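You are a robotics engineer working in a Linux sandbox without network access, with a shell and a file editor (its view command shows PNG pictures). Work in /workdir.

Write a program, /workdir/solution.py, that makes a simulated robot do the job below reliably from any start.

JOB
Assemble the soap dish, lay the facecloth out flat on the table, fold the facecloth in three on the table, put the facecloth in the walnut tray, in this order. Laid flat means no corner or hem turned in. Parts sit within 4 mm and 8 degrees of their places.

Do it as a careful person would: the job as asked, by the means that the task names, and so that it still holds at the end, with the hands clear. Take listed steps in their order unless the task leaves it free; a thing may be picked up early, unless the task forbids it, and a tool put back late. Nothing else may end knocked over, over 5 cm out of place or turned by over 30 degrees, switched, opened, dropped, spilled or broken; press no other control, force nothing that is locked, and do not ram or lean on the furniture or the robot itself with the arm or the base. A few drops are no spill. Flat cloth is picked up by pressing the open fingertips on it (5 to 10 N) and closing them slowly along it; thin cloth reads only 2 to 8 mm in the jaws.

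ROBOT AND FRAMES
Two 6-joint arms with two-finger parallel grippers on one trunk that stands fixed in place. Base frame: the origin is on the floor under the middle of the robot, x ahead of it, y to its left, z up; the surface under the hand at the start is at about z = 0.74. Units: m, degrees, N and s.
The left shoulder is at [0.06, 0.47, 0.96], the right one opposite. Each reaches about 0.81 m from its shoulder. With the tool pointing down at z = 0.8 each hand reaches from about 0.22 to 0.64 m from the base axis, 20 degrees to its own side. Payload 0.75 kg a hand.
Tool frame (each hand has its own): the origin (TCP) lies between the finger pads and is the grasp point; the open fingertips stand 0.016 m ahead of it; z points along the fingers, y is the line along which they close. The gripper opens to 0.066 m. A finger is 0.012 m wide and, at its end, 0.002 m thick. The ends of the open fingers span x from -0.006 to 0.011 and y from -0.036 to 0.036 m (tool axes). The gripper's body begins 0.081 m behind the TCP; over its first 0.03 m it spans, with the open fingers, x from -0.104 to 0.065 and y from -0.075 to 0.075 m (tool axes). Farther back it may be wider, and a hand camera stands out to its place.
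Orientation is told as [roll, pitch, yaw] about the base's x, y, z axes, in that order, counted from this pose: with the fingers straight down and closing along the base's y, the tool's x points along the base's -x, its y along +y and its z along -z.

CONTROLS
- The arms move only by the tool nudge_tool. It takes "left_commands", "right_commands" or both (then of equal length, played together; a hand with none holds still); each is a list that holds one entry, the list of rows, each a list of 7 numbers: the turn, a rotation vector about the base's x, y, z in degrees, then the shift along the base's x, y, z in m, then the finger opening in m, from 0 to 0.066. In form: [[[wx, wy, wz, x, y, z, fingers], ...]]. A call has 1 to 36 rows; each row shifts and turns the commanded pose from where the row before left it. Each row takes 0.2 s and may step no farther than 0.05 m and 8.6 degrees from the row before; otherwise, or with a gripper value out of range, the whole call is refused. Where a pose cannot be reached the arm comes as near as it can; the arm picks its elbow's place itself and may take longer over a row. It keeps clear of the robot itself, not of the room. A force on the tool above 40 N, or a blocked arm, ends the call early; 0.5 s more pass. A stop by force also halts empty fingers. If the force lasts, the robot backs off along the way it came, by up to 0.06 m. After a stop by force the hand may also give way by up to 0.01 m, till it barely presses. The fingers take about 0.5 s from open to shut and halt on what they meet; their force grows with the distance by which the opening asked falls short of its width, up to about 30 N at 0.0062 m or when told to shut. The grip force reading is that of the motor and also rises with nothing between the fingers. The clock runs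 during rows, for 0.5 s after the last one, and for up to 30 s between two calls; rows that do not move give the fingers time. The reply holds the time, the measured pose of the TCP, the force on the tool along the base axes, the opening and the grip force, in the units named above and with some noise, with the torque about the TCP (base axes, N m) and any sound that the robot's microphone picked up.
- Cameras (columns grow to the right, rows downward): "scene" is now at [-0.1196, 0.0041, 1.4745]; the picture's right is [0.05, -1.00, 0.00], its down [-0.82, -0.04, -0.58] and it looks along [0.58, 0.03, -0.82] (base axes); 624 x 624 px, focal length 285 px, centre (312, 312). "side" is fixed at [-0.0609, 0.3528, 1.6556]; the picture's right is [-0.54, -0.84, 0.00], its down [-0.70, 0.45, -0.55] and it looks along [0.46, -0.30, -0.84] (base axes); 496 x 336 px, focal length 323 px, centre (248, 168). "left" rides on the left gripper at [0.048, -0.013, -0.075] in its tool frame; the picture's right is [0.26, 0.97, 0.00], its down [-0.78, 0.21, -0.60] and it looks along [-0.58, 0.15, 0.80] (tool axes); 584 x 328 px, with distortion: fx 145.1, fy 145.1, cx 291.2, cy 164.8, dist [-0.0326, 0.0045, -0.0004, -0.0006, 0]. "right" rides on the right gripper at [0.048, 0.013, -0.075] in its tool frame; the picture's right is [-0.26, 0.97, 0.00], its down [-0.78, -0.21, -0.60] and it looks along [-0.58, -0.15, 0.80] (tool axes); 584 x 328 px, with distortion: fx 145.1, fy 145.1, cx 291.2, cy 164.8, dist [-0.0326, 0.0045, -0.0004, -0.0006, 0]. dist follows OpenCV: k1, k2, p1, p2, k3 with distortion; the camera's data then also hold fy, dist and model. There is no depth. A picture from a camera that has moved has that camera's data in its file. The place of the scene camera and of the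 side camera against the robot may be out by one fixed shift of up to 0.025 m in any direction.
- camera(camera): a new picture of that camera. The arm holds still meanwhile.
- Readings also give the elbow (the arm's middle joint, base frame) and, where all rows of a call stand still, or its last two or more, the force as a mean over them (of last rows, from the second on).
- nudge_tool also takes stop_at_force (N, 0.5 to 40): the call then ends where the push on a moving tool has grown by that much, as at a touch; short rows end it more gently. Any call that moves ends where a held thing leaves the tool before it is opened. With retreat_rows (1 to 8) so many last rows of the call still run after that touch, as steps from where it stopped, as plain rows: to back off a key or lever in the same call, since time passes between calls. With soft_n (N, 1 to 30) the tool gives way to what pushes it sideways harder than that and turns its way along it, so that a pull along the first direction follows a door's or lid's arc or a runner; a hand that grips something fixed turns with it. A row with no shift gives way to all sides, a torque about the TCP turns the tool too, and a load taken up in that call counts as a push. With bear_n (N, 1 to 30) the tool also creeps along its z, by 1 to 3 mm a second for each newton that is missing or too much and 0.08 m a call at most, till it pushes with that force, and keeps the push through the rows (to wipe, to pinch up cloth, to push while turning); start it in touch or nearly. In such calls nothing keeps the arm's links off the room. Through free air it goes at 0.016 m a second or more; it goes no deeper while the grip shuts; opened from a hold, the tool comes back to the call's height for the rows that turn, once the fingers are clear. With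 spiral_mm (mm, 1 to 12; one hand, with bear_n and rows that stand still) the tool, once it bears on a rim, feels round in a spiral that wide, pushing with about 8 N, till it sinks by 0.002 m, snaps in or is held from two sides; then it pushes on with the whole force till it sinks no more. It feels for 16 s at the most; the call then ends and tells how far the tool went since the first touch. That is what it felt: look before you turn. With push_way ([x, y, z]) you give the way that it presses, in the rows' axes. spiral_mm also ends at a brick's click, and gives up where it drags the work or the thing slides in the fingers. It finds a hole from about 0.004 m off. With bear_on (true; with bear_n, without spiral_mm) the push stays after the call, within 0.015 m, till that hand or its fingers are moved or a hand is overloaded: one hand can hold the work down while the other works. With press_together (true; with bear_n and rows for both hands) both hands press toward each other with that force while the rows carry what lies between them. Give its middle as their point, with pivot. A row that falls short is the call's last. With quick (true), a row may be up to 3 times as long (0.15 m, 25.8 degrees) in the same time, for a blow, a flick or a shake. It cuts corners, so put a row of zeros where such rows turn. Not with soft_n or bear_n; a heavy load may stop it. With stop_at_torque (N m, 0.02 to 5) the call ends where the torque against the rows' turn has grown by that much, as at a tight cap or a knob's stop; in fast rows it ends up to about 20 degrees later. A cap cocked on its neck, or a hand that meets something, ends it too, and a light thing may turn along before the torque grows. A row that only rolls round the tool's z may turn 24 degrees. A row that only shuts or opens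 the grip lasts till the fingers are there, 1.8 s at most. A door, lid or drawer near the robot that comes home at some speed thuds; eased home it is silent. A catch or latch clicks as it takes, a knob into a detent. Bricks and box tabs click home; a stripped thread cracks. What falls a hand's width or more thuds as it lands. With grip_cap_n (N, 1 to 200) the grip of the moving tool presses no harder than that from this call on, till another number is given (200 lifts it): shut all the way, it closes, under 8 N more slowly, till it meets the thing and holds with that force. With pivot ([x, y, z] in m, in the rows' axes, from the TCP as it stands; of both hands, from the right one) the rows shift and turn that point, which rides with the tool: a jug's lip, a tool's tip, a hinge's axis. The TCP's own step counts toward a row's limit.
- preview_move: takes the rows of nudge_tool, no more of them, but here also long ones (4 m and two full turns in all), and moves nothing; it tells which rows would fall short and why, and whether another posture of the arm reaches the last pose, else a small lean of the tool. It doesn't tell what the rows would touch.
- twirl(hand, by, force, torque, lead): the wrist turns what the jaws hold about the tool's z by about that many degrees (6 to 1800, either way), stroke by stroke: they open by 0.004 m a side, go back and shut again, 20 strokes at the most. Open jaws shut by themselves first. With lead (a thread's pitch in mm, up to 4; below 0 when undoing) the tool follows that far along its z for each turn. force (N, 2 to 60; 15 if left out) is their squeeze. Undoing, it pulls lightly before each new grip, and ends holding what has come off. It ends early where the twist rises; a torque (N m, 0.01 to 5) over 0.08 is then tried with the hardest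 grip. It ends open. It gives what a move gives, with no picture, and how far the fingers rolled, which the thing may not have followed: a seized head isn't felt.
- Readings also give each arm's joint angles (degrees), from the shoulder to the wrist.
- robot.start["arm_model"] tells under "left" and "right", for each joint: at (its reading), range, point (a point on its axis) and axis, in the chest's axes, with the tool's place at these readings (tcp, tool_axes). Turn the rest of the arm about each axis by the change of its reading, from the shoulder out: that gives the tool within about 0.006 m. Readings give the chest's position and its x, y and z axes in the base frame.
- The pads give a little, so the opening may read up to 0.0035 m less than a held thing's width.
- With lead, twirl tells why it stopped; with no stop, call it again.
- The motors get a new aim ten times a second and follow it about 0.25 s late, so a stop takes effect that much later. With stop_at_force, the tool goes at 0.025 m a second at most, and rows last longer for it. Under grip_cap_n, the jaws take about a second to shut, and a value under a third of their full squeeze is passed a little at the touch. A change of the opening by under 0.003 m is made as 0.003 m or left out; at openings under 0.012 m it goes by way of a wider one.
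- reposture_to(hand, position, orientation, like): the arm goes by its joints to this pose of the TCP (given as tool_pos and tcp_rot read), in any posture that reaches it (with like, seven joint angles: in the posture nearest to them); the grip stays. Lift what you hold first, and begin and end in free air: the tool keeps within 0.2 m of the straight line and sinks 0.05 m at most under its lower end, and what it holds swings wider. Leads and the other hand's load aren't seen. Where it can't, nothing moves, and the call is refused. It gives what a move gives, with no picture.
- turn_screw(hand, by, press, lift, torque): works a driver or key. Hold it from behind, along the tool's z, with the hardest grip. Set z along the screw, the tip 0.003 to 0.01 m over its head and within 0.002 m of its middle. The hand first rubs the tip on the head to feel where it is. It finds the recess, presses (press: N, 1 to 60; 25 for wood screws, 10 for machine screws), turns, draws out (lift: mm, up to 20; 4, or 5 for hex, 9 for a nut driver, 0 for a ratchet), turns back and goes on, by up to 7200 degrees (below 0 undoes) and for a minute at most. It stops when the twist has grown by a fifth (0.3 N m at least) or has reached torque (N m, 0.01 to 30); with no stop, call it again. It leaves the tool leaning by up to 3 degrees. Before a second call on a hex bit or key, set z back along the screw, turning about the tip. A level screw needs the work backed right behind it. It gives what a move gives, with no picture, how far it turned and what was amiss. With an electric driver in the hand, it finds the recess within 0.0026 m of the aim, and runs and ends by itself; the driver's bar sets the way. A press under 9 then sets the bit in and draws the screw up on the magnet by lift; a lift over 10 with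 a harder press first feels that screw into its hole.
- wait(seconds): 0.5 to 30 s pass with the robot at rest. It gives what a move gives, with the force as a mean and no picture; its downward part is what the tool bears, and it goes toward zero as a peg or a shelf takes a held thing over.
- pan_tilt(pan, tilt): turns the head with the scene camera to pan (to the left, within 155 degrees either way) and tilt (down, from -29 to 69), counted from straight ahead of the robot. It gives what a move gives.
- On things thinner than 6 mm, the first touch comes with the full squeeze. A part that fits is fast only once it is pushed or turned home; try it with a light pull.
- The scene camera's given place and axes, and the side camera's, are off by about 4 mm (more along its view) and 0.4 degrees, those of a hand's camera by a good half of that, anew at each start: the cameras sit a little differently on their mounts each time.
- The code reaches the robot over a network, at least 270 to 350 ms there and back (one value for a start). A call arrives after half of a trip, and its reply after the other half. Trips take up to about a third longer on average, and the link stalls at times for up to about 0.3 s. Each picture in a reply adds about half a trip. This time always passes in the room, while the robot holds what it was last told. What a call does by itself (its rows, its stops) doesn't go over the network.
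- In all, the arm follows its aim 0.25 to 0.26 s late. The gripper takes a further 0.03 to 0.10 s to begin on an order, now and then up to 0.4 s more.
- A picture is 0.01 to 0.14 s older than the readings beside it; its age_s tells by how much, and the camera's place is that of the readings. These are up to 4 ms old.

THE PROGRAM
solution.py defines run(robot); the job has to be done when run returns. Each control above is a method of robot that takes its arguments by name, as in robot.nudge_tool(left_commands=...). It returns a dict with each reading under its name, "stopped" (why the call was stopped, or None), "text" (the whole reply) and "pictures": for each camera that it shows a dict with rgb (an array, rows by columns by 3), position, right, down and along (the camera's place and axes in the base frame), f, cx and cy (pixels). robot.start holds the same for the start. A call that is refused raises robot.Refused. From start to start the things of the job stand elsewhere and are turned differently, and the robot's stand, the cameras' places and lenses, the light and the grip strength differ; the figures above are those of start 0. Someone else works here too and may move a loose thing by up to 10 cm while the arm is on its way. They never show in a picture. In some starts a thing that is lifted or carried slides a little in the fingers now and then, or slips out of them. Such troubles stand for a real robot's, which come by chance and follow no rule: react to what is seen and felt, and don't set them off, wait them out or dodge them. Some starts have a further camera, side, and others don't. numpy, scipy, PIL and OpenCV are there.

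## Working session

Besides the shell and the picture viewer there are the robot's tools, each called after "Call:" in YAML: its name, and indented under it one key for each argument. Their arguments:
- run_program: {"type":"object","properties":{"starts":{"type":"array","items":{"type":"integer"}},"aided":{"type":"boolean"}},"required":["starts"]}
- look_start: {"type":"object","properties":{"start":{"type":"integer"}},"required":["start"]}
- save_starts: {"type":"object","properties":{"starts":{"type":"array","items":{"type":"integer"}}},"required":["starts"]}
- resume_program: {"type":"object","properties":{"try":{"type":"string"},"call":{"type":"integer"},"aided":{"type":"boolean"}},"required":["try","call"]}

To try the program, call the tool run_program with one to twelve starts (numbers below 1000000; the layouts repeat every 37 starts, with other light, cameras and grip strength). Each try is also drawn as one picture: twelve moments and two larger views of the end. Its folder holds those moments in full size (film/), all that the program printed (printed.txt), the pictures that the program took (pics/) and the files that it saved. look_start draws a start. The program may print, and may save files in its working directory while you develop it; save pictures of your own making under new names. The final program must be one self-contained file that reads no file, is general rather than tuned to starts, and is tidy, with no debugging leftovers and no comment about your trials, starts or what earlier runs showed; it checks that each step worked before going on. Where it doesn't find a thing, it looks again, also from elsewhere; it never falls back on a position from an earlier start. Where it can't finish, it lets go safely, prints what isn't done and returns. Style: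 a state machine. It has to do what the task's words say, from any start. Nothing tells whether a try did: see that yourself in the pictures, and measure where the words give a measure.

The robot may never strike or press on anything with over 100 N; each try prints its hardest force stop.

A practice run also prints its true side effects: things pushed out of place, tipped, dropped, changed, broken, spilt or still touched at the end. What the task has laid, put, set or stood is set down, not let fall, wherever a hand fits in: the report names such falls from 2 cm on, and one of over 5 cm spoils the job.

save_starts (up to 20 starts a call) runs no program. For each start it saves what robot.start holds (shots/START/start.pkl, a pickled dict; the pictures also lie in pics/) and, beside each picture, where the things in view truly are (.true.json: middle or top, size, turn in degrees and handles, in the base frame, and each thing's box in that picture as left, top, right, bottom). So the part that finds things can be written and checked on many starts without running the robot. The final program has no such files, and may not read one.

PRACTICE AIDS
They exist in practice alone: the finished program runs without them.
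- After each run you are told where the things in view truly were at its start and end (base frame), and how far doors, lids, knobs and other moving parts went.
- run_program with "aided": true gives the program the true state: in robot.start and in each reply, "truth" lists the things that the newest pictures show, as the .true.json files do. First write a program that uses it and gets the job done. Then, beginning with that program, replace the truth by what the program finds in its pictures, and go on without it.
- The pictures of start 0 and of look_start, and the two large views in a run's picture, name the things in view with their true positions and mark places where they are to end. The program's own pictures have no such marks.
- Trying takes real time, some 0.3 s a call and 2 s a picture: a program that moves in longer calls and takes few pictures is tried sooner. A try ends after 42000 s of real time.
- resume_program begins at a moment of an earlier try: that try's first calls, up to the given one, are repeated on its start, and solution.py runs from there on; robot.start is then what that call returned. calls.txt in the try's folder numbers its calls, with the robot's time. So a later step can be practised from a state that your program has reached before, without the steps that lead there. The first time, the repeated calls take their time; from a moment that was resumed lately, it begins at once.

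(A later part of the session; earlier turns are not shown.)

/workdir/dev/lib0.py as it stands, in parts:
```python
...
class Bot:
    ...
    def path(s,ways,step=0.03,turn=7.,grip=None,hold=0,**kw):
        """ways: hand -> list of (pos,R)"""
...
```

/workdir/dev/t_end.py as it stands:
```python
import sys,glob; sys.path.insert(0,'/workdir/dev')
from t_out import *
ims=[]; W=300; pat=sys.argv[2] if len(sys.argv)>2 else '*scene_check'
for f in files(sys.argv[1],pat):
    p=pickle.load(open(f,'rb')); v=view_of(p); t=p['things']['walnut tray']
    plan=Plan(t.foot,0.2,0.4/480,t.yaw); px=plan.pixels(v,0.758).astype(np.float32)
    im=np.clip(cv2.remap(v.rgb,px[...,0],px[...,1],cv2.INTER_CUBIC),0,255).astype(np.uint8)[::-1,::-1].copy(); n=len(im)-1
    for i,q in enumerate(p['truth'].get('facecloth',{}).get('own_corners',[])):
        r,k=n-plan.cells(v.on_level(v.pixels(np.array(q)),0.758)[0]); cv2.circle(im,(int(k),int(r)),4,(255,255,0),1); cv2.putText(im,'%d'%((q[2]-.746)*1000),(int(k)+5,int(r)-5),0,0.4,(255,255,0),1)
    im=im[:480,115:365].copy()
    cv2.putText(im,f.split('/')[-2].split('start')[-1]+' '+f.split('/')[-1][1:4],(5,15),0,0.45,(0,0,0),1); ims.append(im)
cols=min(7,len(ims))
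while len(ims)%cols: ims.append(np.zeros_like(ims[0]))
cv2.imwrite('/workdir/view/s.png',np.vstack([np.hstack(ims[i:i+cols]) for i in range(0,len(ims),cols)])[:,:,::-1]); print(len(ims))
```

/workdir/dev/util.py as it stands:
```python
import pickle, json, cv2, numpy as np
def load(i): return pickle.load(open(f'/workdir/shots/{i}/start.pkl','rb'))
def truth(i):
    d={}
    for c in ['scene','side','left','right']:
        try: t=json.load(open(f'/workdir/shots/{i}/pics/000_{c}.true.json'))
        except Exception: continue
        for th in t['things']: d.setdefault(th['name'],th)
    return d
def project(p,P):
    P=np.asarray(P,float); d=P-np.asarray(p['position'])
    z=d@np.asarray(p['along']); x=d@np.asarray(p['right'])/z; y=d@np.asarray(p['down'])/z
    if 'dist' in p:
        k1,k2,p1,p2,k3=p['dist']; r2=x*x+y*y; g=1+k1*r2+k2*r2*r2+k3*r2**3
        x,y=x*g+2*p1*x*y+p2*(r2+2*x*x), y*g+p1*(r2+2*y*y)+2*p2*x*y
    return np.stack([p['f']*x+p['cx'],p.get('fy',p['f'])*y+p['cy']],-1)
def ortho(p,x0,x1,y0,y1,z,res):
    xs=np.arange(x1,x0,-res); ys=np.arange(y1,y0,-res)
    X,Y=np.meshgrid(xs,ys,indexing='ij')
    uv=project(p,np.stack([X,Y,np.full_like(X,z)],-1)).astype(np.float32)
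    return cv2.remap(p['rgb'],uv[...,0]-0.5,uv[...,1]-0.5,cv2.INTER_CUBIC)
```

Call:
run_program:
  starts: [92,74,75,76,77,78,79,80,82,85,95,96]
  aided: true

```text
start 92: the program ran to its end; ended at 330 s after 138 calls; force stops 0; side effects: none; picture: runs/044_start92/film.png
truly, at the start (base frame, m): china soap dish middle [0.264, 0.059, 0.755], turned 7.0 degrees; bamboo soap rack middle [0.251, 0.159, 0.756], turned 7.0 degrees; pink rose soap middle [0.24, 0.246, 0.758], turned 7.0 degrees; facecloth middle [0.493, 0.168, 0.757], its own corners [[0.607, 0.158, 0.744], [0.498, 0.213, 0.743], [0.438, 0.293, 0.772], [0.414, 0.03, 0.743]], 38% lying open; table top [0.538, -0.278, 0.74], turned 90.0 degrees; walnut tray top [0.396, -0.516, 0.746], turned 92.0 degrees; grey soap tray middle [0.253, 0.147, 0.746], turned -83.0 degrees; walnut tray middle [0.396, -0.516, 0.753], turned -88.0 degrees
truly, at the end (base frame, m): china soap dish middle [0.265, 0.056, 0.755], turned 7.0 degrees; bamboo soap rack middle [0.267, 0.055, 0.762], turned 7.0 degrees; pink rose soap middle [0.265, 0.056, 0.785], turned 7.0 degrees; facecloth middle [0.399, -0.499, 0.757], its own corners [[0.525, -0.569, 0.761], [0.254, -0.532, 0.765], [0.264, -0.446, 0.76], [0.534, -0.482, 0.77]], 33% lying open; table top [0.538, -0.278, 0.74], turned 90.0 degrees; walnut tray top [0.396, -0.516, 0.746], turned 92.0 degrees; walnut tray middle [0.396, -0.516, 0.753], turned -88.0 degrees
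explore p0 c14 
assemble p8 c46  put rack
assemble p17 c75  put soap
assemble p25 c79 
flatten p26 c92 open 0.38 a0.40 box 0.256 0.214 fill 0.66 spread
flatten p29 c94 open 1.0 a1.02 [323 279 330 278] d0.1
fold_near p30 c105 
fold_far p32 c118 open 0.66 a0.66 [207 278 197 286] d0.8
put_away p35 c132 open 0.33 a0.36 box 0.291 0.117 fill 0.94
check p38 c134 open 0.33 a0.38 box 0.309 0.119 fill 0.91 in -0.008
assemble p39 c138

start 74: the program ran to its end; ended at 450 s after 225 calls; force stops 0; side effects: none; picture: runs/044_start74/film.png
truly, at the start (base frame, m): china soap dish middle [0.283, 0.198, 0.755], turned -1.0 degrees; bamboo soap rack middle [0.284, 0.298, 0.756], turned -1.0 degrees; pink rose soap middle [0.285, 0.386, 0.758], turned -1.0 degrees; facecloth middle [0.536, 0.316, 0.757], its own corners [[0.64, 0.279, 0.753], [0.553, 0.354, 0.742], [0.555, 0.388, 0.756], [0.485, 0.198, 0.743]], 35% lying open; table top [0.588, -0.128, 0.74], turned 90.0 degrees; walnut tray top [0.416, -0.32, 0.746], turned 74.0 degrees; grey soap tray middle [0.284, 0.286, 0.746], turned -91.0 degrees; walnut tray middle [0.416, -0.32, 0.753], turned -106.0 degrees
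truly, at the end (base frame, m): china soap dish middle [0.284, 0.194, 0.755], turned -1.0 degrees; bamboo soap rack middle [0.277, 0.195, 0.762], turned -1.0 degrees; pink rose soap middle [0.275, 0.195, 0.785], turned -1.0 degrees; facecloth middle [0.417, -0.319, 0.755], its own corners [[0.556, -0.318, 0.755], [0.294, -0.241, 0.76], [0.268, -0.331, 0.764], [0.53, -0.41, 0.773]], 36% lying open; table top [0.588, -0.128, 0.74], turned 90.0 degrees; walnut tray top [0.416, -0.32, 0.746], turned 74.0 degrees
explore p0 c14 
assemble p8 c46  put rack
assemble p17 c75  put soap
assemble p25 c122  put rack
assemble p39 c151  put soap
assemble p47 c155 
flatten p48 c166 open 0.35 a0.38 box 0.221 0.219 fill 0.70 drag left
flatten p50 c179 open 0.86 a0.86 [244 265 323 277] d1.6 spread
flatten p53 c181 open 1.0 a1.03 [328 278 329 276] d0.4
fold_near p54 c192 
fold_far p56 c205 open 0.69 a0.69 [218 278 220 284] d0.2
put_away p59 c219 open 0.34 a0.35 box 0.285 0.116 fill 0.95
check p62 c221 open 0.36 a0.39 box 0.305 0.124 fill 0.93 in -0.019
assemble p63 c225

start 75: the program ran to its end; ended at 406 s after 160 calls; force stops 0; side effects: none; picture: runs/044_start75/film.png
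truly, at the start (base frame, m): china soap dish middle [0.271, 0.165, 0.755], turned 0.0 degrees; bamboo soap rack middle [0.271, 0.265, 0.756], turned 0.0 degrees; pink rose soap middle [0.27, 0.353, 0.758], turned 0.0 degrees; facecloth middle [0.524, 0.217, 0.757], its own corners [[0.64, 0.216, 0.746], [0.529, 0.264, 0.743], [0.527, 0.277, 0.759], [0.442, 0.08, 0.743]], 35% lying open; table top [0.588, -0.178, 0.74], turned 90.0 degrees; walnut tray top [0.386, -0.408, 0.746], turned 92.0 degrees; grey soap tray middle [0.271, 0.253, 0.746], turned -90.0 degrees; walnut tray middle [0.386, -0.408, 0.753], turned -88.0 degrees
truly, at the end (base frame, m): china soap dish middle [0.271, 0.163, 0.755], turned 0.0 degrees; bamboo soap rack middle [0.271, 0.162, 0.762], turned 0.0 degrees; pink rose soap middle [0.271, 0.161, 0.785], turned 0.0 degrees; facecloth middle [0.385, -0.398, 0.756], its own corners [[0.522, -0.442, 0.772], [0.248, -0.451, 0.774], [0.241, -0.366, 0.758], [0.518, -0.35, 0.761]], 35% lying open; table top [0.588, -0.178, 0.74], turned 90.0 degrees; walnut tray top [0.386, -0.408, 0.746], turned 92.0 degrees; walnut tray middle [0.386, -0.408, 0.753], turned -88.0 degrees
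explore p0 c14 
assemble p8 c46  put rack
assemble p17 c75  put soap
assemble p25 c79 
flatten p26 c90 open 0.35 a0.38 box 0.255 0.183 fill 0.74 drag left
flatten p28 c101 open 0.67 a0.66 [291 132 314 263] d0.3 drag left
flatten p30 c114 open 0.68 a0.67 box 0.293 0.274 fill 0.74 spread
flatten p33 c116 open 1.0 a1.02 [330 279 324 277] d0.0
fold_near p34 c127 
fold_far p36 c140 open 0.68 a0.69 [221 277 214 285] d0.1
put_away p39 c154 open 0.35 a0.35 box 0.284 0.119 fill 0.93
check p42 c156 open 0.35 a0.38 box 0.297 0.124 fill 0.92 in -0.021
assemble p43 c160

start 76: the program ran to its end; ended at 372 s after 193 calls; force stops 0; side effects: none; picture: runs/044_start76/film.png
truly, at the start (base frame, m): china soap dish middle [0.286, 0.238, 0.755], turned 2.0 degrees; bamboo soap rack middle [0.3, 0.353, 0.756], turned -173.0 degrees; pink rose soap middle [0.28, 0.426, 0.758], turned 2.0 degrees; facecloth middle [0.541, 0.34, 0.758], its own corners [[0.65, 0.362, 0.763], [0.539, 0.389, 0.743], [0.528, 0.413, 0.768], [0.479, 0.19, 0.743]], 36% lying open; table top [0.588, -0.129, 0.74], turned 90.0 degrees; walnut tray top [0.387, -0.327, 0.746], turned 83.0 degrees; grey soap tray middle [0.283, 0.326, 0.746], turned -88.0 degrees; walnut tray middle [0.387, -0.327, 0.753], turned -97.0 degrees
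truly, at the end (base frame, m): china soap dish middle [0.286, 0.233, 0.755], turned 2.0 degrees; bamboo soap rack middle [0.282, 0.232, 0.762], turned -178.0 degrees; pink rose soap middle [0.282, 0.233, 0.785], turned 2.0 degrees; facecloth middle [0.388, -0.314, 0.758], its own corners [[0.508, -0.404, 0.759], [0.241, -0.352, 0.753], [0.253, -0.272, 0.773], [0.518, -0.323, 0.769]], 35% lying open; table top [0.588, -0.129, 0.74], turned 90.0 degrees; walnut tray top [0.387, -0.327, 0.746], turned 83.0 degrees
explore p0 c14 
assemble p8 c46  put rack
assemble p17 c78  put rack
assemble p26 c119  put soap
assemble p38 c123 
flatten p39 c134 open 0.36 a0.39 box 0.260 0.191 fill 0.71 drag left
flatten p41 c147 open 0.96 a0.98 [314 264 323 274] d0.4 spread
flatten p44 c149 open 1.0 a1.02 [323 279 330 277] d0.1
fold_near p45 c160 
fold_far p47 c173 open 0.67 a0.66 [214 278 207 286] d0.4
put_away p50 c187 open 0.35 a0.38 box 0.285 0.129 fill 0.93
check p53 c189 open 0.35 a0.36 box 0.305 0.117 fill 0.90 in -0.013
assemble p54 c193

start 77: the program ran to its end; ended at 419 s after 171 calls; force stops 0; side effects: none; picture: runs/044_start77/film.png
truly, at the start (base frame, m): china soap dish middle [0.289, 0.099, 0.755], turned 3.0 degrees; bamboo soap rack middle [0.283, 0.199, 0.756], turned 3.0 degrees; pink rose soap middle [0.278, 0.287, 0.758], turned 3.0 degrees; facecloth middle [0.533, 0.24, 0.757], its own corners [[0.652, 0.215, 0.747], [0.547, 0.288, 0.743], [0.497, 0.37, 0.764], [0.451, 0.122, 0.743]], 38% lying open; table top [0.588, -0.229, 0.74], turned 90.0 degrees; walnut tray top [0.397, -0.441, 0.746], turned 69.0 degrees; grey soap tray middle [0.284, 0.187, 0.746], turned -87.0 degrees; walnut tray middle [0.397, -0.441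, 0.753], turned -111.0 degrees
truly, at the end (base frame, m): china soap dish middle [0.289, 0.095, 0.755], turned 4.0 degrees; bamboo soap rack middle [0.289, 0.096, 0.762], turned 3.0 degrees; pink rose soap middle [0.289, 0.094, 0.785], turned 4.0 degrees; facecloth middle [0.408, -0.439, 0.755], its own corners [[0.51, -0.537, 0.77], [0.262, -0.421, 0.771], [0.294, -0.348, 0.753], [0.546, -0.451, 0.763]], 36% lying open; table top [0.588, -0.229, 0.74], turned 90.0 degrees; walnut tray top [0.397, -0.441, 0.746], turned 69.0 degrees; walnut tray middle [0.397, -0.441, 0.753], turned -111.0 degrees
explore p0 c14 
assemble p8 c46  put rack
assemble p17 c75  put soap
assemble p25 c79 
flatten p26 c90 open 0.38 a0.41 box 0.243 0.220 fill 0.68 drag left
flatten p28 c101 open 0.7 a0.67 box 0.313 0.259 fill 0.74 drag left
flatten p30 c112 open 0.68 a0.64 box 0.317 0.257 fill 0.71 drag right
flatten p32 c125 open 0.67 a0.68 box 0.307 0.280 fill 0.71 spread
flatten p35 c127 open 1.0 a1.00 [318 277 323 275] d0.3
fold_near p36 c138 
fold_far p38 c151 open 0.68 a0.67 [216 276 208 286] d0.1
put_away p41 c165 open 0.34 a0.34 box 0.285 0.119 fill 0.90
check p44 c167 open 0.36 a0.37 box 0.304 0.118 fill 0.92 in -0.005
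assemble p45 c171

start 78: the program ran to its end; ended at 744 s after 281 calls; force stops 0; side effects: guest tray was pushed out of place; picture: runs/044_start78/film.png
truly, at the start (base frame, m): china soap dish middle [0.298, 0.232, 0.755], turned -4.0 degrees; bamboo soap rack middle [0.305, 0.331, 0.756], turned -4.0 degrees; pink rose soap middle [0.311, 0.419, 0.758], turned -4.0 degrees; facecloth middle [0.539, 0.309, 0.757], its own corners [[0.655, 0.307, 0.746], [0.544, 0.357, 0.743], [0.537, 0.38, 0.762], [0.458, 0.172, 0.744]], 36% lying open; table top [0.588, -0.129, 0.74], turned 90.0 degrees; walnut tray top [0.412, -0.357, 0.746], turned 89.0 degrees; grey soap tray middle [0.304, 0.319, 0.746], turned -94.0 degrees; walnut tray middle [0.412, -0.357, 0.753], turned -91.0 degrees
truly, at the end (base frame, m): china soap dish middle [0.298, 0.229, 0.755], turned -4.0 degrees; bamboo soap rack middle [0.299, 0.229, 0.762], turned -4.0 degrees; pink rose soap middle [0.298, 0.229, 0.785], turned -4.0 degrees; facecloth middle [0.426, -0.359, 0.756], its own corners [[0.564, -0.316, 0.751], [0.299, -0.319, 0.755], [0.286, -0.398, 0.777], [0.556, -0.409, 0.766]], 33% lying open; table top [0.588, -0.129, 0.74], turned 90.0 degrees
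explore p0 c14 
assemble p8 c46  put rack
assemble p17 c75  put soap
assemble p25 c79 
flatten p26 c90 open 0.36 a0.39 box 0.257 0.186 fill 0.73 drag left
flatten p28 c103 open 0.93 a0.93 [275 271 325 277] d0.3 spread
flatten p31 c105 open 1.0 a1.02 [327 277 327 278] d0.1
fold_near p32 c116 
fold_far p34 c129 open 0.67 a0.68 [219 276 208 283] d0.1
put_away p37 c143 open 0.33 a0.36 box 0.286 0.121 fill 0.93
check p40 c149 open 0.35 a0.36 box 0.309 0.115 fill 0.91 in -0.000 NOPINCH
check p42 c160 open 0.35 a0.36 box 0.309 0.116 fill 0.91 in -0.000 LOST
check p44 c166 open 0.35 a0.30 box 0.267 0.118 fill 0.86 in 0.053 NOPINCH
check p46 c177 open 0.35 a0.30 box 0.267 0.118 fill 0.86 in 0.053 LOST
check p48 c179 open 0.35 a0.20 box 0.178 0.120 fill 0.84 in 0.072
flatten p49 c185 open 0.35 a0.21 box 0.182 0.122 fill 0.84 drag right NOPINCH
flatten p51 c196 open 0.35 a0.21 box 0.183 0.122 fill 0.84 drag right
flatten p53 c209 open 0.33 a0.35 box 0.290 0.119 fill 0.92 spread
flatten p56 c222 open 0.35 a0.35 box 0.280 0.131 fill 0.86 spread
flatten p59 c235 open 0.61 a0.61 [196 279 192 280] d0.2 spread
flatten p62 c237 open 1.0 a1.02 [326 278 325 274] d0.3
fold_near p63 c248 
fold_far p65 c261 open 0.68 a0.67 [210 278 211 286] d0.2
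put_away p68 c275 open 0.35 a0.36 box 0.282 0.122 fill 0.94
check p71 c277 open 0.33 a0.33 box 0.276 0.121 fill 0.89 in -0.022
assemble p72 c281

start 79: the program ran to its end; ended at 341 s after 152 calls; force stops 0; side effects: none; picture: runs/044_start79/film.png
truly, at the start (base frame, m): china soap dish middle [0.304, 0.111, 0.755], turned 2.0 degrees; bamboo soap rack middle [0.3, 0.211, 0.756], turned 2.0 degrees; pink rose soap middle [0.297, 0.299, 0.758], turned 2.0 degrees; facecloth middle [0.521, 0.145, 0.757], its own corners [[0.62, 0.116, 0.771], [0.537, 0.179, 0.742], [0.547, 0.207, 0.762], [0.458, 0.026, 0.743]], 34% lying open; table top [0.588, -0.229, 0.74], turned 90.0 degrees; walnut tray top [0.384, -0.415, 0.746], turned 85.0 degrees; grey soap tray middle [0.3, 0.199, 0.746], turned -88.0 degrees
truly, at the end (base frame, m): china soap dish middle [0.304, 0.109, 0.755], turned 3.0 degrees; bamboo soap rack middle [0.303, 0.108, 0.762], turned 3.0 degrees; pink rose soap middle [0.304, 0.109, 0.785], turned 3.0 degrees; facecloth middle [0.391, -0.407, 0.756], its own corners [[0.532, -0.384, 0.758], [0.257, -0.348, 0.754], [0.244, -0.437, 0.765], [0.516, -0.478, 0.768]], 35% lying open; table top [0.588, -0.229, 0.74], turned 90.0 degrees; walnut tray top [0.384, -0.415, 0.746], turned 85.0 degrees; walnut tray middle [0.384, -0.415, 0.753], turned -95.0 degrees
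explore p0 c14 
assemble p8 c46  put rack
assemble p17 c78  put soap
assemble p26 c82 
flatten p27 c93 open 0.34 a0.37 box 0.222 0.222 fill 0.68 drag right
flatten p29 c106 open 0.77 a0.77 box 0.352 0.263 fill 0.75 spread
flatten p32 c108 open 1.0 a1.02 [328 278 326 273] d0.1
fold_near p33 c119 
fold_far p35 c132 open 0.68 a0.68 [209 278 209 286] d0.3
put_away p38 c146 open 0.35 a0.35 box 0.285 0.114 fill 0.96
check p41 c148 open 0.35 a0.39 box 0.304 0.120 fill 0.96 in -0.008
assemble p42 c152

start 80: the program ran to its end; ended at 399 s after 168 calls; force stops 0; side effects: none; picture: runs/044_start80/film.png
truly, at the start (base frame, m): china soap dish middle [0.294, 0.104, 0.755], turned -7.0 degrees; bamboo soap rack middle [0.307, 0.203, 0.756], turned -7.0 degrees; pink rose soap middle [0.296, 0.29, 0.758], turned 129.0 degrees; facecloth middle [0.548, 0.168, 0.758], its own corners [[0.664, 0.18, 0.746], [0.544, 0.222, 0.743], [0.546, 0.239, 0.763], [0.504, 0.015, 0.743]], 34% lying open; table top [0.588, -0.229, 0.74], turned 90.0 degrees; walnut tray top [0.411, -0.438, 0.746], turned 76.0 degrees; grey soap tray middle [0.305, 0.192, 0.746], turned -97.0 degrees
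truly, at the end (base frame, m): china soap dish middle [0.294, 0.102, 0.755], turned -7.0 degrees; bamboo soap rack middle [0.293, 0.101, 0.762], turned -7.0 degrees; pink rose soap middle [0.292, 0.101, 0.785], turned 173.0 degrees; facecloth middle [0.419, -0.423, 0.758], its own corners [[0.557, -0.433, 0.773], [0.294, -0.346, 0.762], [0.269, -0.434, 0.761], [0.528, -0.517, 0.749]], 35% lying open; table top [0.588, -0.229, 0.74], turned 90.0 degrees; walnut tray top [0.411, -0.438, 0.746], turned 76.0 degrees; walnut tray middle [0.411, -0.438, 0.753], turned -104.0 degrees
explore p0 c14 
assemble p8 c46  put rack
assemble p17 c62  put soap
assemble p20 c91  put soap
assemble p28 c95 
flatten p29 c109 open 0.34 a0.37 box 0.244 0.189 fill 0.72 spread
flatten p32 c122 open 0.96 a0.97 [263 324 273 315] d0.6 spread
flatten p35 c124 open 1.0 a1.01 [326 279 327 271] d0.3
fold_near p36 c135 
fold_far p38 c148 open 0.68 a0.67 [214 279 202 283] d0.6
put_away p41 c162 open 0.34 a0.36 box 0.290 0.122 fill 0.92
check p44 c164 open 0.35 a0.36 box 0.311 0.117 fill 0.90 in -0.004
assemble p45 c168

start 82: the program ran to its end; ended at 396 s after 162 calls; force stops 0; side effects: none; picture: runs/044_start82/film.png
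truly, at the start (base frame, m): china soap dish middle [0.255, 0.154, 0.755], turned -5.0 degrees; bamboo soap rack middle [0.263, 0.254, 0.756], turned -5.0 degrees; pink rose soap middle [0.27, 0.342, 0.758], turned -5.0 degrees; facecloth middle [0.506, 0.29, 0.757], its own corners [[0.621, 0.295, 0.744], [0.508, 0.332, 0.743], [0.512, 0.355, 0.762], [0.431, 0.147, 0.743]], 35% lying open; table top [0.538, -0.178, 0.74], turned 90.0 degrees; walnut tray top [0.395, -0.378, 0.746], turned 88.0 degrees; grey soap tray middle [0.262, 0.242, 0.746], turned -95.0 degrees; walnut tray middle [0.395, -0.378, 0.753], turned -92.0 degrees
truly, at the end (base frame, m): china soap dish middle [0.255, 0.15, 0.755], turned -4.0 degrees; bamboo soap rack middle [0.255, 0.15, 0.762], turned -4.0 degrees; pink rose soap middle [0.255, 0.149, 0.785], turned -5.0 degrees; facecloth middle [0.408, -0.375, 0.755], its own corners [[0.542, -0.335, 0.756], [0.265, -0.337, 0.755], [0.267, -0.428, 0.759], [0.541, -0.435, 0.763]], 36% lying open; table top [0.538, -0.178, 0.74], turned 90.0 degrees; walnut tray top [0.395, -0.378, 0.746], turned 88.0 degrees; walnut tray middle [0.395, -0.378, 0.753], turned -92.0 degrees
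explore p0 c14 
assemble p8 c46  put rack
assemble p17 c75  put soap
assemble p25 c79 
flatten p26 c90 open 0.35 a0.37 box 0.256 0.177 fill 0.73 drag left
flatten p28 c103 open 0.78 a0.74 [307 170 319 260] d0.0 spread
flatten p31 c116 open 1.0 a1.00 [270 328 280 323] d0.4 spread
flatten p34 c118 open 1.0 a1.01 [320 277 328 272] d0.3
fold_near p35 c129 
fold_far p37 c142 open 0.7 a0.67 [214 275 213 280] d0.8
put_away p40 c156 open 0.35 a0.33 box 0.282 0.112 fill 0.95
check p43 c158 open 0.36 a0.37 box 0.299 0.127 fill 0.89 in -0.007
assemble p44 c162

start 85: the program ran to its end; ended at 338 s after 152 calls; force stops 0; side effects: none; picture: runs/044_start85/film.png
truly, at the start (base frame, m): china soap dish middle [0.293, 0.243, 0.755], turned 2.0 degrees; bamboo soap rack middle [0.334, 0.325, 0.754], turned -2.0 degrees; pink rose soap middle [0.285, 0.431, 0.758], turned 2.0 degrees; facecloth middle [0.588, 0.295, 0.757], its own corners [[0.707, 0.278, 0.743], [0.597, 0.34, 0.743], [0.595, 0.371, 0.762], [0.503, 0.162, 0.743]], 36% lying open; table top [0.588, -0.129, 0.74], turned 90.0 degrees; walnut tray top [0.435, -0.374, 0.746], turned 83.0 degrees; grey soap tray middle [0.289, 0.331, 0.746], turned -88.0 degrees; walnut tray middle [0.435, -0.374, 0.753], turned -97.0 degrees
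truly, at the end (base frame, m): china soap dish middle [0.293, 0.241, 0.755], turned 3.0 degrees; bamboo soap rack middle [0.293, 0.24, 0.762], turned 2.0 degrees; pink rose soap middle [0.293, 0.24, 0.785], turned 3.0 degrees; facecloth middle [0.44, -0.366, 0.756], its own corners [[0.563, -0.438, 0.771], [0.296, -0.381, 0.772], [0.308, -0.304, 0.758], [0.576, -0.359, 0.77]], 35% lying open; table top [0.588, -0.129, 0.74], turned 90.0 degrees; walnut tray top [0.435, -0.374, 0.746], turned 83.0 degrees
explore p0 c16 
assemble p9 c48  put rack
assemble p18 c77  put soap
assemble p26 c81 
flatten p27 c92 open 0.36 a0.39 box 0.258 0.186 fill 0.72 drag left
flatten p29 c105 open 0.96 a0.97 [310 265 323 275] d0.0 spread
flatten p32 c107 open 1.0 a1.02 [326 275 326 276] d0.0
fold_near p33 c118 
fold_far p35 c131 open 0.66 a0.66 [221 274 202 285] d0.8
put_away p38 c146 open 0.35 a0.35 box 0.283 0.117 fill 0.93
check p41 c148 open 0.35 a0.36 box 0.308 0.118 fill 0.88 in -0.005
assemble p42 c152

start 95: the program ran to its end; ended at 354 s after 149 calls; force stops 0; side effects: none; picture: runs/044_start95/film.png
truly, at the start (base frame, m): china soap dish middle [0.317, 0.23, 0.755], turned 7.0 degrees; bamboo soap rack middle [0.305, 0.329, 0.756], turned 7.0 degrees; pink rose soap middle [0.294, 0.416, 0.758], turned 7.0 degrees; facecloth middle [0.537, 0.34, 0.758], its own corners [[0.647, 0.307, 0.743], [0.551, 0.387, 0.743], [0.548, 0.394, 0.759], [0.455, 0.212, 0.743]], 35% lying open; table top [0.588, -0.128, 0.74], turned 90.0 degrees; walnut tray top [0.409, -0.351, 0.746], turned 88.0 degrees; grey soap tray middle [0.307, 0.317, 0.746], turned -83.0 degrees; walnut tray middle [0.409, -0.351, 0.753], turned -92.0 degrees
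truly, at the end (base frame, m): china soap dish middle [0.318, 0.228, 0.755], turned 7.0 degrees; bamboo soap rack middle [0.319, 0.228, 0.762], turned 8.0 degrees; pink rose soap middle [0.317, 0.228, 0.785], turned 8.0 degrees; facecloth middle [0.417, -0.349, 0.755], its own corners [[0.545, -0.408, 0.773], [0.271, -0.389, 0.768], [0.28, -0.303, 0.759], [0.549, -0.317, 0.766]], 34% lying open; table top [0.588, -0.128, 0.74], turned 90.0 degrees; walnut tray top [0.409, -0.351, 0.746], turned 88.0 degrees
explore p0 c14 
assemble p8 c46  put rack
assemble p17 c75  put soap
assemble p25 c79 
flatten p26 c90 open 0.35 a0.37 box 0.242 0.184 fill 0.75 drag left
flatten p28 c103 open 0.97 a0.98 [318 266 319 271] d0.3 spread
flatten p31 c105 open 1.0 a1.01 [322 278 326 277] d0.0
fold_near p32 c116 
fold_far p34 c129 open 0.7 a0.68 [219 276 215 282] d0.1
put_away p37 c143 open 0.35 a0.34 box 0.281 0.117 fill 0.93
check p40 c145 open 0.34 a0.38 box 0.309 0.118 fill 0.93 in -0.005
assemble p41 c149

start 96: the program ran to its end; ended at 330 s after 149 calls; force stops 0; side effects: none; picture: runs/044_start96/film.png
truly, at the start (base frame, m): china soap dish middle [0.275, 0.233, 0.755], turned -6.0 degrees; bamboo soap rack middle [0.285, 0.332, 0.756], turned -6.0 degrees; pink rose soap middle [0.294, 0.42, 0.758], turned -6.0 degrees; facecloth middle [0.518, 0.364, 0.757], its own corners [[0.634, 0.348, 0.745], [0.531, 0.409, 0.743], [0.54, 0.443, 0.76], [0.444, 0.239, 0.744]], 34% lying open; table top [0.588, -0.129, 0.74], turned 90.0 degrees; walnut tray top [0.442, -0.384, 0.746], turned 72.0 degrees; grey soap tray middle [0.284, 0.32, 0.746], turned -96.0 degrees
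truly, at the end (base frame, m): china soap dish middle [0.275, 0.231, 0.755], turned -5.0 degrees; bamboo soap rack middle [0.275, 0.23, 0.762], turned -5.0 degrees; pink rose soap middle [0.275, 0.231, 0.785], turned -7.0 degrees; facecloth middle [0.447, -0.382, 0.755], its own corners [[0.591, -0.391, 0.754], [0.332, -0.295, 0.759], [0.303, -0.378, 0.764], [0.559, -0.47, 0.772]], 34% lying open; table top [0.588, -0.129, 0.74], turned 90.0 degrees; walnut tray top [0.442, -0.384, 0.746], turned 72.0 degrees
explore p0 c14 
assemble p8 c46  put rack
assemble p17 c75  put soap
assemble p25 c79 
flatten p26 c90 open 0.34 a0.37 box 0.237 0.187 fill 0.75 drag left
flatten p28 c103 open 0.89 a0.89 [253 269 323 276] d2.7 spread
flatten p31 c105 open 1.0 a1.02 [327 277 329 273] d0.2
fold_near p32 c116 
fold_far p34 c129 open 0.67 a0.66 [205 276 210 286] d0.2
put_away p37 c143 open 0.35 a0.37 box 0.284 0.122 fill 0.95
check p40 c145 open 0.34 a0.36 box 0.304 0.119 fill 0.89 in -0.015
assemble p41 c149
```

```bash
cd /workdir && awk '/== assemble/{f=1} /== flatten/{f=0} f' runs/044_start74/log.txt | cut -c1-170 | head -90; python3 dev/t_end.py 044
```

```text
== assemble pic 8 call 14 t 41.2
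      dish [286.4 197.7 745.8] yaw -0.6 tilt 0.0 quality 1.00
      rack [288.  298.1 745.8] yaw -0.5 tilt 0.1 quality 0.99
      rack [287.7 298.  746. ] yaw -0.6 tilt 0.1 quality 1.00
      off [-1.7 -2.  -0.8]
      off [-0.6 -1.6 -2.9] held [ 2.6  0.2 27.1] tilt 0.4 q 0.73
      off [-1.9  0.6 -0.1] held [ 2.4  0.  26.8] tilt 10.2 q 0.81
      off [ 1.3 -0.4 -0.9] held [ 3.2 -0.3 26.4] tilt 10.2 q 0.79
      dish again [-0.  -0.4  0. ] 0.34 of 0.34
      off [ 1.4 -0.6  2.3] held [ 3.1  0.4 26.8] tilt 9.7 q 0.86
      off [1.  1.3 1.4] held [ 3.1  0.3 27. ] tilt 10.1 q 0.89
      off [-0.9  0.8 -1.6] held [ 2.7  0.3 27.3] tilt 0.3 q 0.97
assemble p8 c46  put rack
== assemble pic 17 call 46 t 94.4
      rack [285.2 195.8 752. ] yaw -1.1 tilt 0.1 quality 1.00
       [(np.float64(0.94), np.float64(1.5)), (np.float64(0.94), np.float64(1.7)), (np.float64(1.0), np.float64(-3.3))] 1.2
      dish round rack [282.  195.8 745.8] yaw -0.7 quality 1.00
      soap [288.3 386.2 746. ] yaw -0.7 tilt 0.0 quality 1.00
      soap [288.5 386.5 745.4] yaw -0.6 tilt 0.0 quality 1.00
      off [-2.1  1.6 -0.5]
      off [-0.6  2.2  0.3] held [ 2.1  0.1 25.2] tilt 0.3 q 1.00
      off [  0.2   2.4 -10.8] held [ 2.3  0.1 30.1] tilt 0.9 q 0.92
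      off [-0.3  1.1 -2.9] held [ 2.2 -0.  30.2] tilt 0.4 q 1.00
      dish again [-0.6  0.1  0. ] 0.37 of 0.35
      off [-0.6 -0.2  0.8] held [ 2.3  0.4 30.3] tilt 0.2 q 1.00
      off [-0.3 -1.3  2.5] held [ 2.3  0.3 30.3] tilt 0.4 q 1.00
assemble p17 c75  put soap
== assemble pic 25 call 75 t 135.1
      soap [282.6 194.6 771.8] yaw -0.8 tilt 0.0 quality 1.00
      rack [285.1 195.9 751.4] yaw -1.2 tilt 0.0 quality 1.00
       [(np.float64(0.94), np.float64(1.3)), (np.float64(0.94), np.float64(1.6)), (np.float64(0.91), np.float64(-4.1))] -3.2
      dish round rack [281.  195.9 745.8] yaw -0.9 quality 0.91
      soap [282.7 194.9 771.8] yaw -0.6 tilt 0.0 quality 1.00
      rack [285.3 196.2 751.3] yaw -1.2 tilt 0.0 quality 1.00
      rack [285.2 196.2 751.4] yaw -1.1 tilt 0.0 quality 0.91
      off [0.2 1.5 1.5]
      off [ 1.6 -0.1  1.9] held [ 4.4  0.3 31.8] tilt 0.1 q 0.34
      off [3.5 1.3 5.7] held [ 2.2  0.3 25.2] tilt 12.1 q 0.34
      off [ 3.1 -0.2  8. ] held [ 1.9  0.8 23.6] tilt 13.7 q 0.39
      dish again [ 0.5 -0.  -0. ] 0.16 of 0.34
      off [-0.6  2.8  0.6] held [ 4.2  0.1 31.6] tilt 10.0 q 0.34
      off [ 3.6  2.2 11.3] held [ 1.4  0.3 22.4] tilt 12.0 q 0.34
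      off [2.5 1.  0.3] held [ 4.1  0.2 31.3] tilt 0.6 q 0.33
      off [2.  2.3 7.4] held [ 2.8  0.4 26.8] tilt 13.0 q 0.34
      off [ 1.8 -0.2 -0.4] held [ 4.4  0.1 31.1] tilt 9.6 q 0.33
      dish again [ 0.5  1.1 -0. ] 0.34 of 0.35
      off [0.6 1.6 1.6] held [ 4.1  0.5 31.3] tilt 10.0 q 0.33
      off [ 1.6  2.1 -0.1] held [ 4.2  0.5 31.3] tilt 10.0 q 0.33
      off [-0.3  1.2  1.9] held [ 4.4  0.1 31.3] tilt 0.2 q 0.33
assemble p25 c122  put rack
== assemble pic 39 call 122 t 196.9
      soap [278.5 192.1 771.7] yaw -0.1 tilt 0.0 quality 1.00
      rack [280.6 194.8 751.7] yaw -0.7 tilt 0.1 quality 1.00
       [(np.float64(0.97), np.float64(0.2)), (np.float64(0.97), np.float64(0.5)), (np.float64(0.88), np.float64(-0.6))] 0.4
      dish round rack [280.7 194.3 745.8] yaw -0.6 quality 0.97
      soap [278.5 192.1 771.7] yaw -0.3 tilt 0.0 quality 0.97
      soap [278.8 192.3 771.5] yaw -0.2 tilt 0.0 quality 1.00
      off [-0.  -0.4 -2. ]
      off [ 0.6 -2.7  4.9] held [ 4.4  0.6 22.3] tilt 0.8 q 1.00
      off [-0.2  1.4 -2.4] held [ 4.6  0.6 22.6] tilt 0.5 q 1.00
      off [-0.2 -1.1 -1.3] held [ 4.7  0.7 22.6] tilt 0.3 q 1.00
      dish again [ 0.6  0.1 -0. ] 0.34 of 0.35
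      off [-1.2  0.6 -1.5] held [ 4.4  0.4 22.5] tilt 0.4 q 1.00
      off [-1.2  0.3  0.6] held [ 4.4  0.6 22.5] tilt 0.3 q 1.00
assemble p39 c151  put soap
== assemble pic 47 call 151 t 232.8
      soap [279.4 194.8 772.1] yaw -0.4 tilt 0.0 quality 1.00
      rack [280.6 194.9 752. ] yaw -0.7 tilt 0.1 quality 1.00
       [(np.float64(1.0), np.float64(0.2)), (np.float64(1.0), np.float64(0.6)), (np.float64(1.0), np.float64(-0.3))] 0.1
      dish round rack [280.9 194.4 745.8] yaw -0.5 quality 1.00
assemble p47 c155 
== assemble pic 63 call 221 t 437.5
      soap [279.3 194.9 772. ] yaw -0.4 tilt 0.0 quality 1.00
      rack [280.4 195.1 752.1] yaw -0.5 tilt 0.1 quality 0.98
       [(np.float64(1.0), np.float64(-0.1)), (np.float64(0.94), np.float64(0.4)), (np.float64(0.85), np.float64(-0.7))] 0.4
      dish round rack [280.4 194.6 745.8] yaw -0.5 quality 1.00
assemble p63 c225 
21
```

View /workdir/view/s.png

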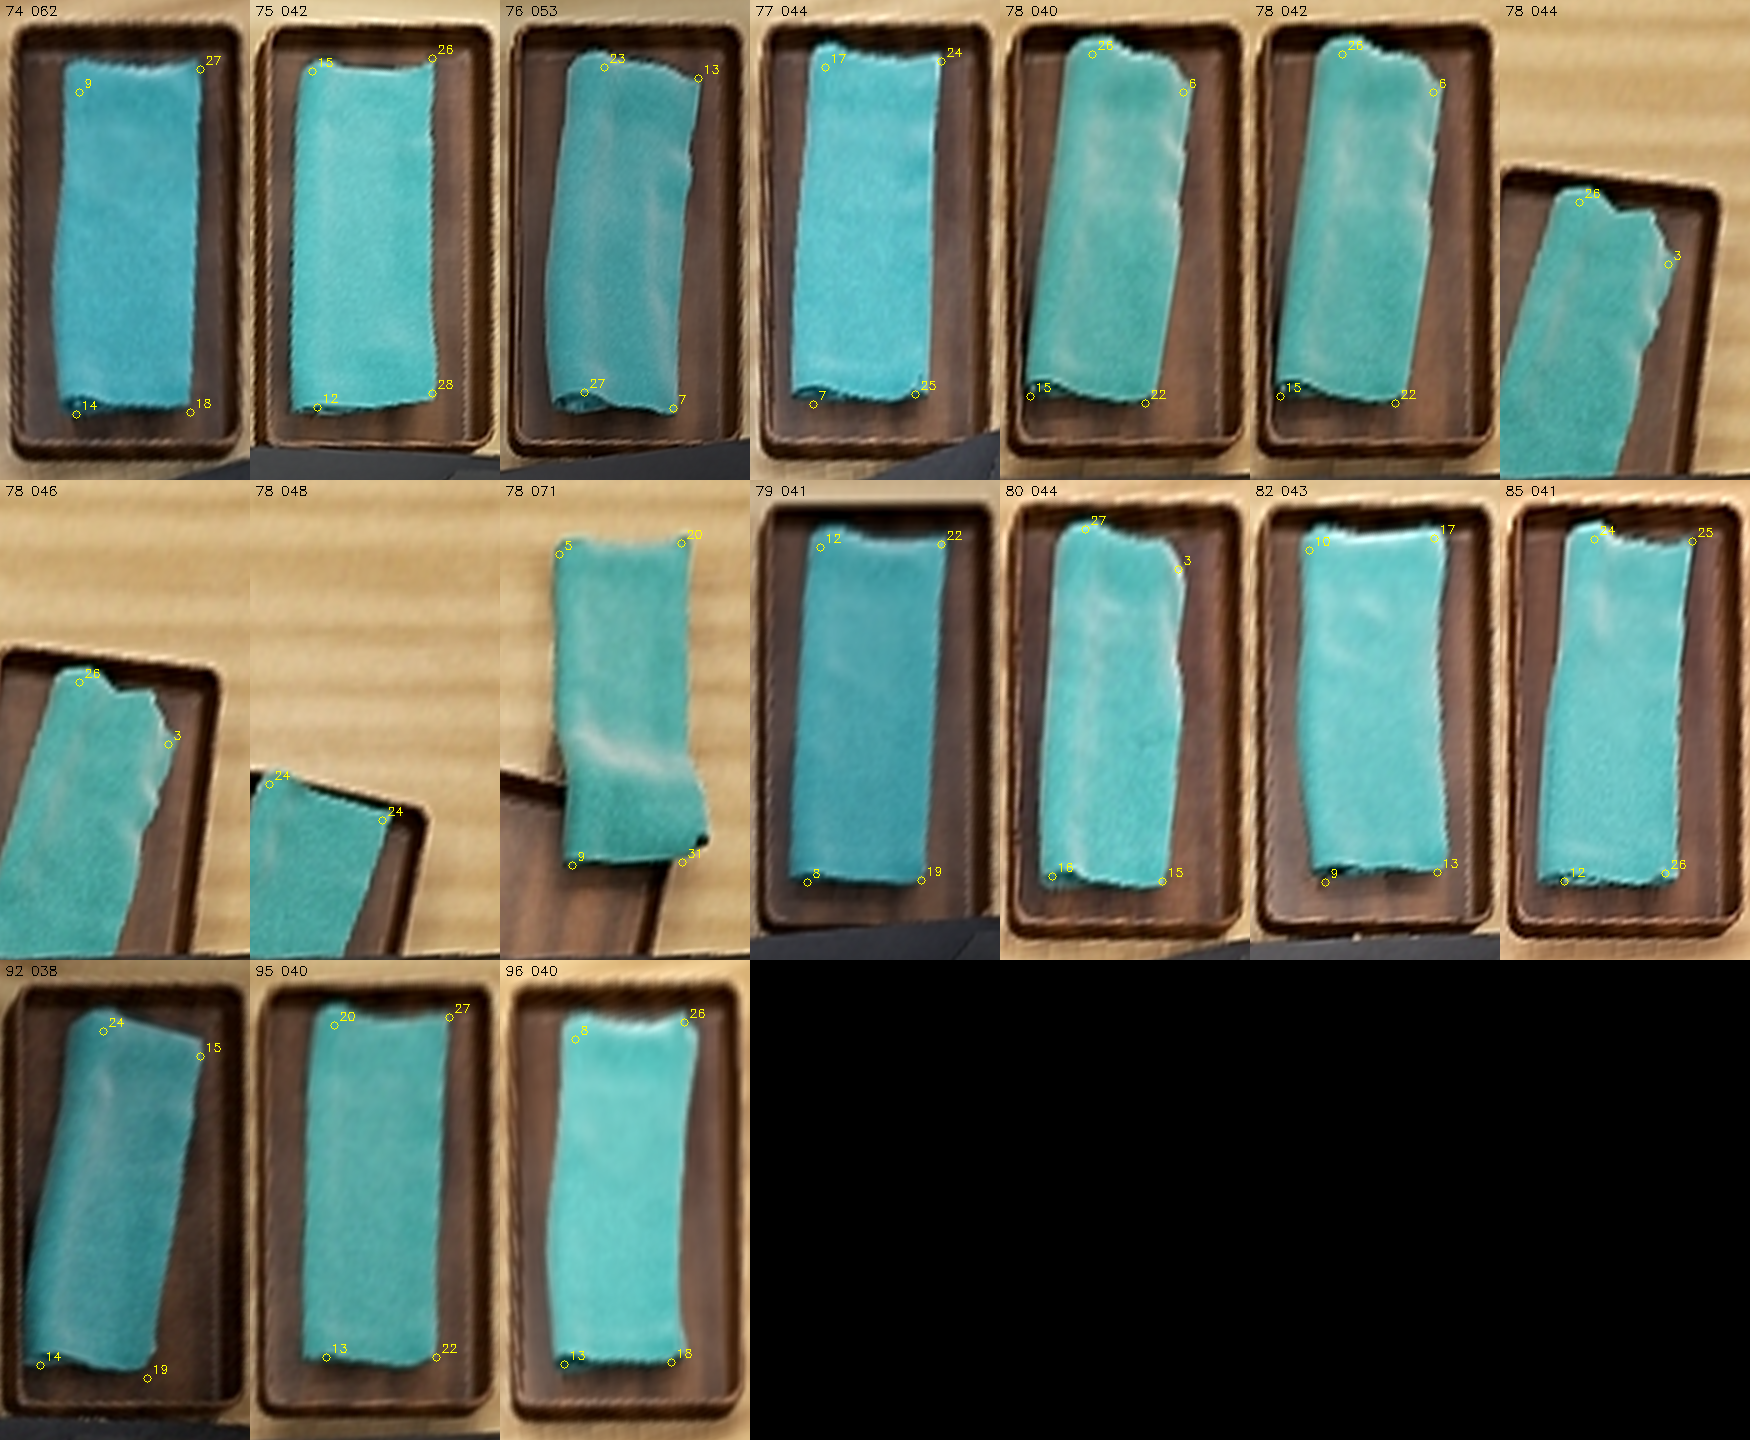

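```bash
cd /workdir && python3 -c "
import sys; sys.path.insert(0,'dev')
from util import *
for i in (2,6,11):
    t=truth(i); print(i,[(n[:8],t[n]['centre'],t[n].get('yaw_deg',t[n].get('turn'))) for n in t if 'soap' in n and 'tray' not in n and 'leaf' not in n])
print(t['china soap dish'])
"; for s in 76 80 85; do echo "--- $s"; awk '/== explore/{f=1} /== flatten/{f=0} f' runs/044_start$s/log.txt | grep -v "off \[" | cut -c1-150 | head -34; done; cat dev/t_rack.py | head -40
```

```text
2 [('china so', [0.286, 0.238, 0.755], None), ('bamboo s', [0.3, 0.353, 0.756], None), ('pink ros', [0.28, 0.426, 0.758], None)]
6 [('china so', [0.294, 0.104, 0.755], None), ('bamboo s', [0.307, 0.203, 0.756], None), ('pink ros', [0.296, 0.29, 0.758], None)]
11 [('china so', [0.293, 0.243, 0.755], None), ('bamboo s', [0.333, 0.325, 0.754], None), ('pink ros', [0.285, 0.431, 0.758], None)]
{'name': 'china soap dish', 'centre': [0.293, 0.243, 0.755], 'size': [0.118, 0.07, 0.018], 'yaw': 2.0, 'tilt': 0, 'foot_top_z': [0.746, 0.764], 'box': [234, 312, 261, 344]}
--- 76
== explore pic 0 call 0 t 0.0
   met {'scene': 4.7, 'left': 7.7, 'right': 2.5}
explore p0 c14 
== assemble pic 8 call 14 t 40.3
      dish [281.2 236.6 745.4] yaw 1.6 tilt 0.0 quality 1.00
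      rack [295.5 352.7 745.3] yaw 6.9 tilt 0.2 quality 1.00
      rack [295.8 352.3 745.2] yaw 6.9 tilt 0.2 quality 0.96
      dish again [ 0.2 -0.2 -0. ] 0.35 of 0.35
assemble p8 c46  put rack
== assemble pic 17 call 46 t 89.4
      rack [281.7 234.1 751.4] yaw 2.0 tilt 0.0 quality 0.98
       [(np.float64(0.93), np.float64(-0.2)), (np.float64(0.68), np.float64(2.5)), (np.float64(0.98), np.float64(-4.4))] -0.5
      dish round rack [277.3 234.4 745.4] yaw 1.8 quality 0.98
      rack [281.5 234.1 751.5] yaw 2.0 tilt 0.0 quality 1.00
      rack [281.6 233.7 751.1] yaw 2.0 tilt 0.1 quality 0.97
      dish again [-0.3 -0.5  0. ] 0.34 of 0.34
assemble p17 c78  put rack
== assemble pic 26 call 78 t 127.2
      rack [277.7 231.4 751.9] yaw 1.9 tilt 0.1 quality 0.99
       [(np.float64(1.0), np.float64(-1.0)), (np.float64(0.73), np.float64(2.5)), (np.float64(1.0), np.float64(-1.1))] -0.4
      dish round rack [276.7 231.8 745.4] yaw 1.7 quality 1.00
      soap [274.7 425.2 745.8] yaw 1.3 tilt 0.0 quality 1.00
      soap [275.  424.9 745. ] yaw 1.1 tilt 0.0 quality 0.97
      dish again [ 0.4 -0.5  0. ] 0.35 of 0.38
      dish again [ 0.4 -0.2  0. ] 0.38 of 0.37
assemble p26 c119  put soap
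== assemble pic 38 call 119 t 176.2
      soap [278.  232.  771.4] yaw 2.2 tilt 0.0 quality 0.97
      rack [277.9 231.  751.4] yaw 2.0 tilt 0.1 quality 1.00
       [(np.float64(1.0), np.float64(-1.5)), (np.float64(0.7), np.float64(2.5)), (np.float64(1.0), np.float64(-1.7))] -1.1
      dish round rack [276.3 231.3 745.4] yaw 1.8 quality 1.00
assemble p38 c123 
--- 80
== explore pic 0 call 0 t 0.0
   met {'scene': 4.9, 'left': 7.9, 'right': 3.6}
explore p0 c14 
== assemble pic 8 call 14 t 40.6
      dish [290.9 104.9 746.2] yaw -7.2 tilt 0.0 quality 1.00
      rack [303.6 204.4 746. ] yaw -7.2 tilt 0.0 quality 0.99
      rack [303.7 203.9 745.9] yaw -7.2 tilt 0.0 quality 1.00
      dish again [-0.2 -0.1  0. ] 0.31 of 0.32
assemble p8 c46  put rack
== assemble pic 17 call 46 t 93.8
      rack [289.9 101.9 753. ] yaw -6.8 tilt 0.1 quality 1.00
       [(np.float64(0.95), np.float64(0.7)), (np.float64(1.0), np.float64(0.8)), (np.float64(1.0), np.float64(-3.7))] 1.0
      dish round rack [290.7 102.1 746.2] yaw -6.9 quality 1.00
      soap [292.4 291.6 745.9] yaw -51.5 tilt 0.0 quality 1.00
      soap [292.8 291.3 745. ] yaw -51.2 tilt 0.0 quality 1.00
      lost: None 0.0
assemble p17 c62  put soap
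== assemble pic 20 call 62 t 116.9
      rack [289.6 101.9 752.6] yaw -6.8 tilt 0.0 quality 1.00
       [(np.float64(0.97), np.float64(0.8)), (np.float64(0.95), np.float64(0.9)), (np.float64(0.97), np.float64(-3.4))] 1.1
      dish round rack [290.4 102.3 746.2] yaw -6.9 quality 0.97
      soap [286.6 291.  746.1] yaw -54.1 tilt 0.0 quality 1.00
      soap [287.2 290.2 745.1] yaw -53.9 tilt 0.0 quality 0.95
      dish again [ 0.  -0.   0.3] 0.40 of 0.40
assemble p20 c91  put soap
== assemble pic 28 call 91 t 157.9
      soap [289.3 102.  772.4] yaw -6.9 tilt 0.0 quality 1.00
      rack [289.5 102.2 752.4] yaw -6.6 tilt 0.1 quality 1.00
       [(np.float64(1.0), np.float64(0.9)), (np.float64(0.9), np.float64(1.1)), (np.float64(0.95), np.float64(-3.8))] 0.9
      dish round rack [290.4 102.7 746.2] yaw -6.7 quality 1.00
assemble p28 c95 
--- 85
== explore pic 0 call 0 t 0.0
   met {'scene': 3.8, 'left': 7.6, 'right': 4.0}
explore p0 c16 
== assemble pic 9 call 16 t 46.4
      dish [294.8 244.  746. ] yaw 2.2 tilt 0.1 quality 1.00
      rack [334.  325.  744.3] yaw -2.4 tilt 4.2 quality 0.90
      rack [334.3 324.9 744. ] yaw -2.4 tilt 4.1 quality 0.90
      dish again [ 0.3 -0.2 -0. ] 0.35 of 0.35
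assemble p9 c48  put rack
== assemble pic 18 call 48 t 97.1
      rack [294.9 240.6 752.1] yaw 2.4 tilt 0.1 quality 1.00
       [(np.float64(1.0), np.float64(-0.3)), (np.float64(0.71), np.float64(2.4)), (1.0, np.float64(-0.5))] -0.1
      dish round rack [294.6 241.1 746. ] yaw 2.4 quality 1.00
      soap [286.9 430.7 746.1] yaw 2.1 tilt 0.0 quality 0.99
      soap [287.2 430.6 746. ] yaw 1.9 tilt 0.0 quality 1.00
      dish again [ 0.3 -0.1 -0.1] 0.41 of 0.40
assemble p18 c77  put soap
== assemble pic 26 call 77 t 134.6
      soap [294.7 240.9 771.9] yaw 2.5 tilt 0.0 quality 1.00
      rack [295.  240.5 752.1] yaw 2.4 tilt 0.1 quality 1.00
       [(np.float64(0.97), np.float64(-0.3)), (np.float64(0.92), np.float64(0.1)), (np.float64(0.97), np.float64(-0.6))] -0.5
      dish round rack [294.5 240.9 746. ] yaw 2.4 quality 0.97
assemble p26 c81 
import sys,glob; sys.path.insert(0,'/workdir/dev')
from exp import *
from t_out import files
NAMES=dict(dish='china soap dish',rack='bamboo soap rack',soap='pink rose soap')
for f in files(sys.argv[1],sys.argv[2]):
    p=pickle.load(open(f,'rb')); v=view_of(p); n=sys.argv[3]
    s=DishWork.__new__(DishWork); s.things=p['things']; T=p['truth'][NAMES[n]]
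    w=p['reading']['left_grip_width']
    off=s.things['dish'].foot+[0,0,.009]-p['truth'][NAMES['dish']]['centre']
    c=lambda t:((t.foot+t.top)/2-off-T['centre'])*1000
    if w<0.06:
        q,t=match(v,s.things[n],IN_THE_FINGERS)
        print(f[-20:],'held',c(t).round(1),'before',c(s.things[n]).round(1),'tilt %.1f/%d q %.2f'%(t.tilt,T['tilt'],q))
    else:
        t=s.recognise(v,n)
        if t: print(f[-20:],'free',c(t).round(1),'tilt %.1f/%d'%(t.tilt,T['tilt']))
```

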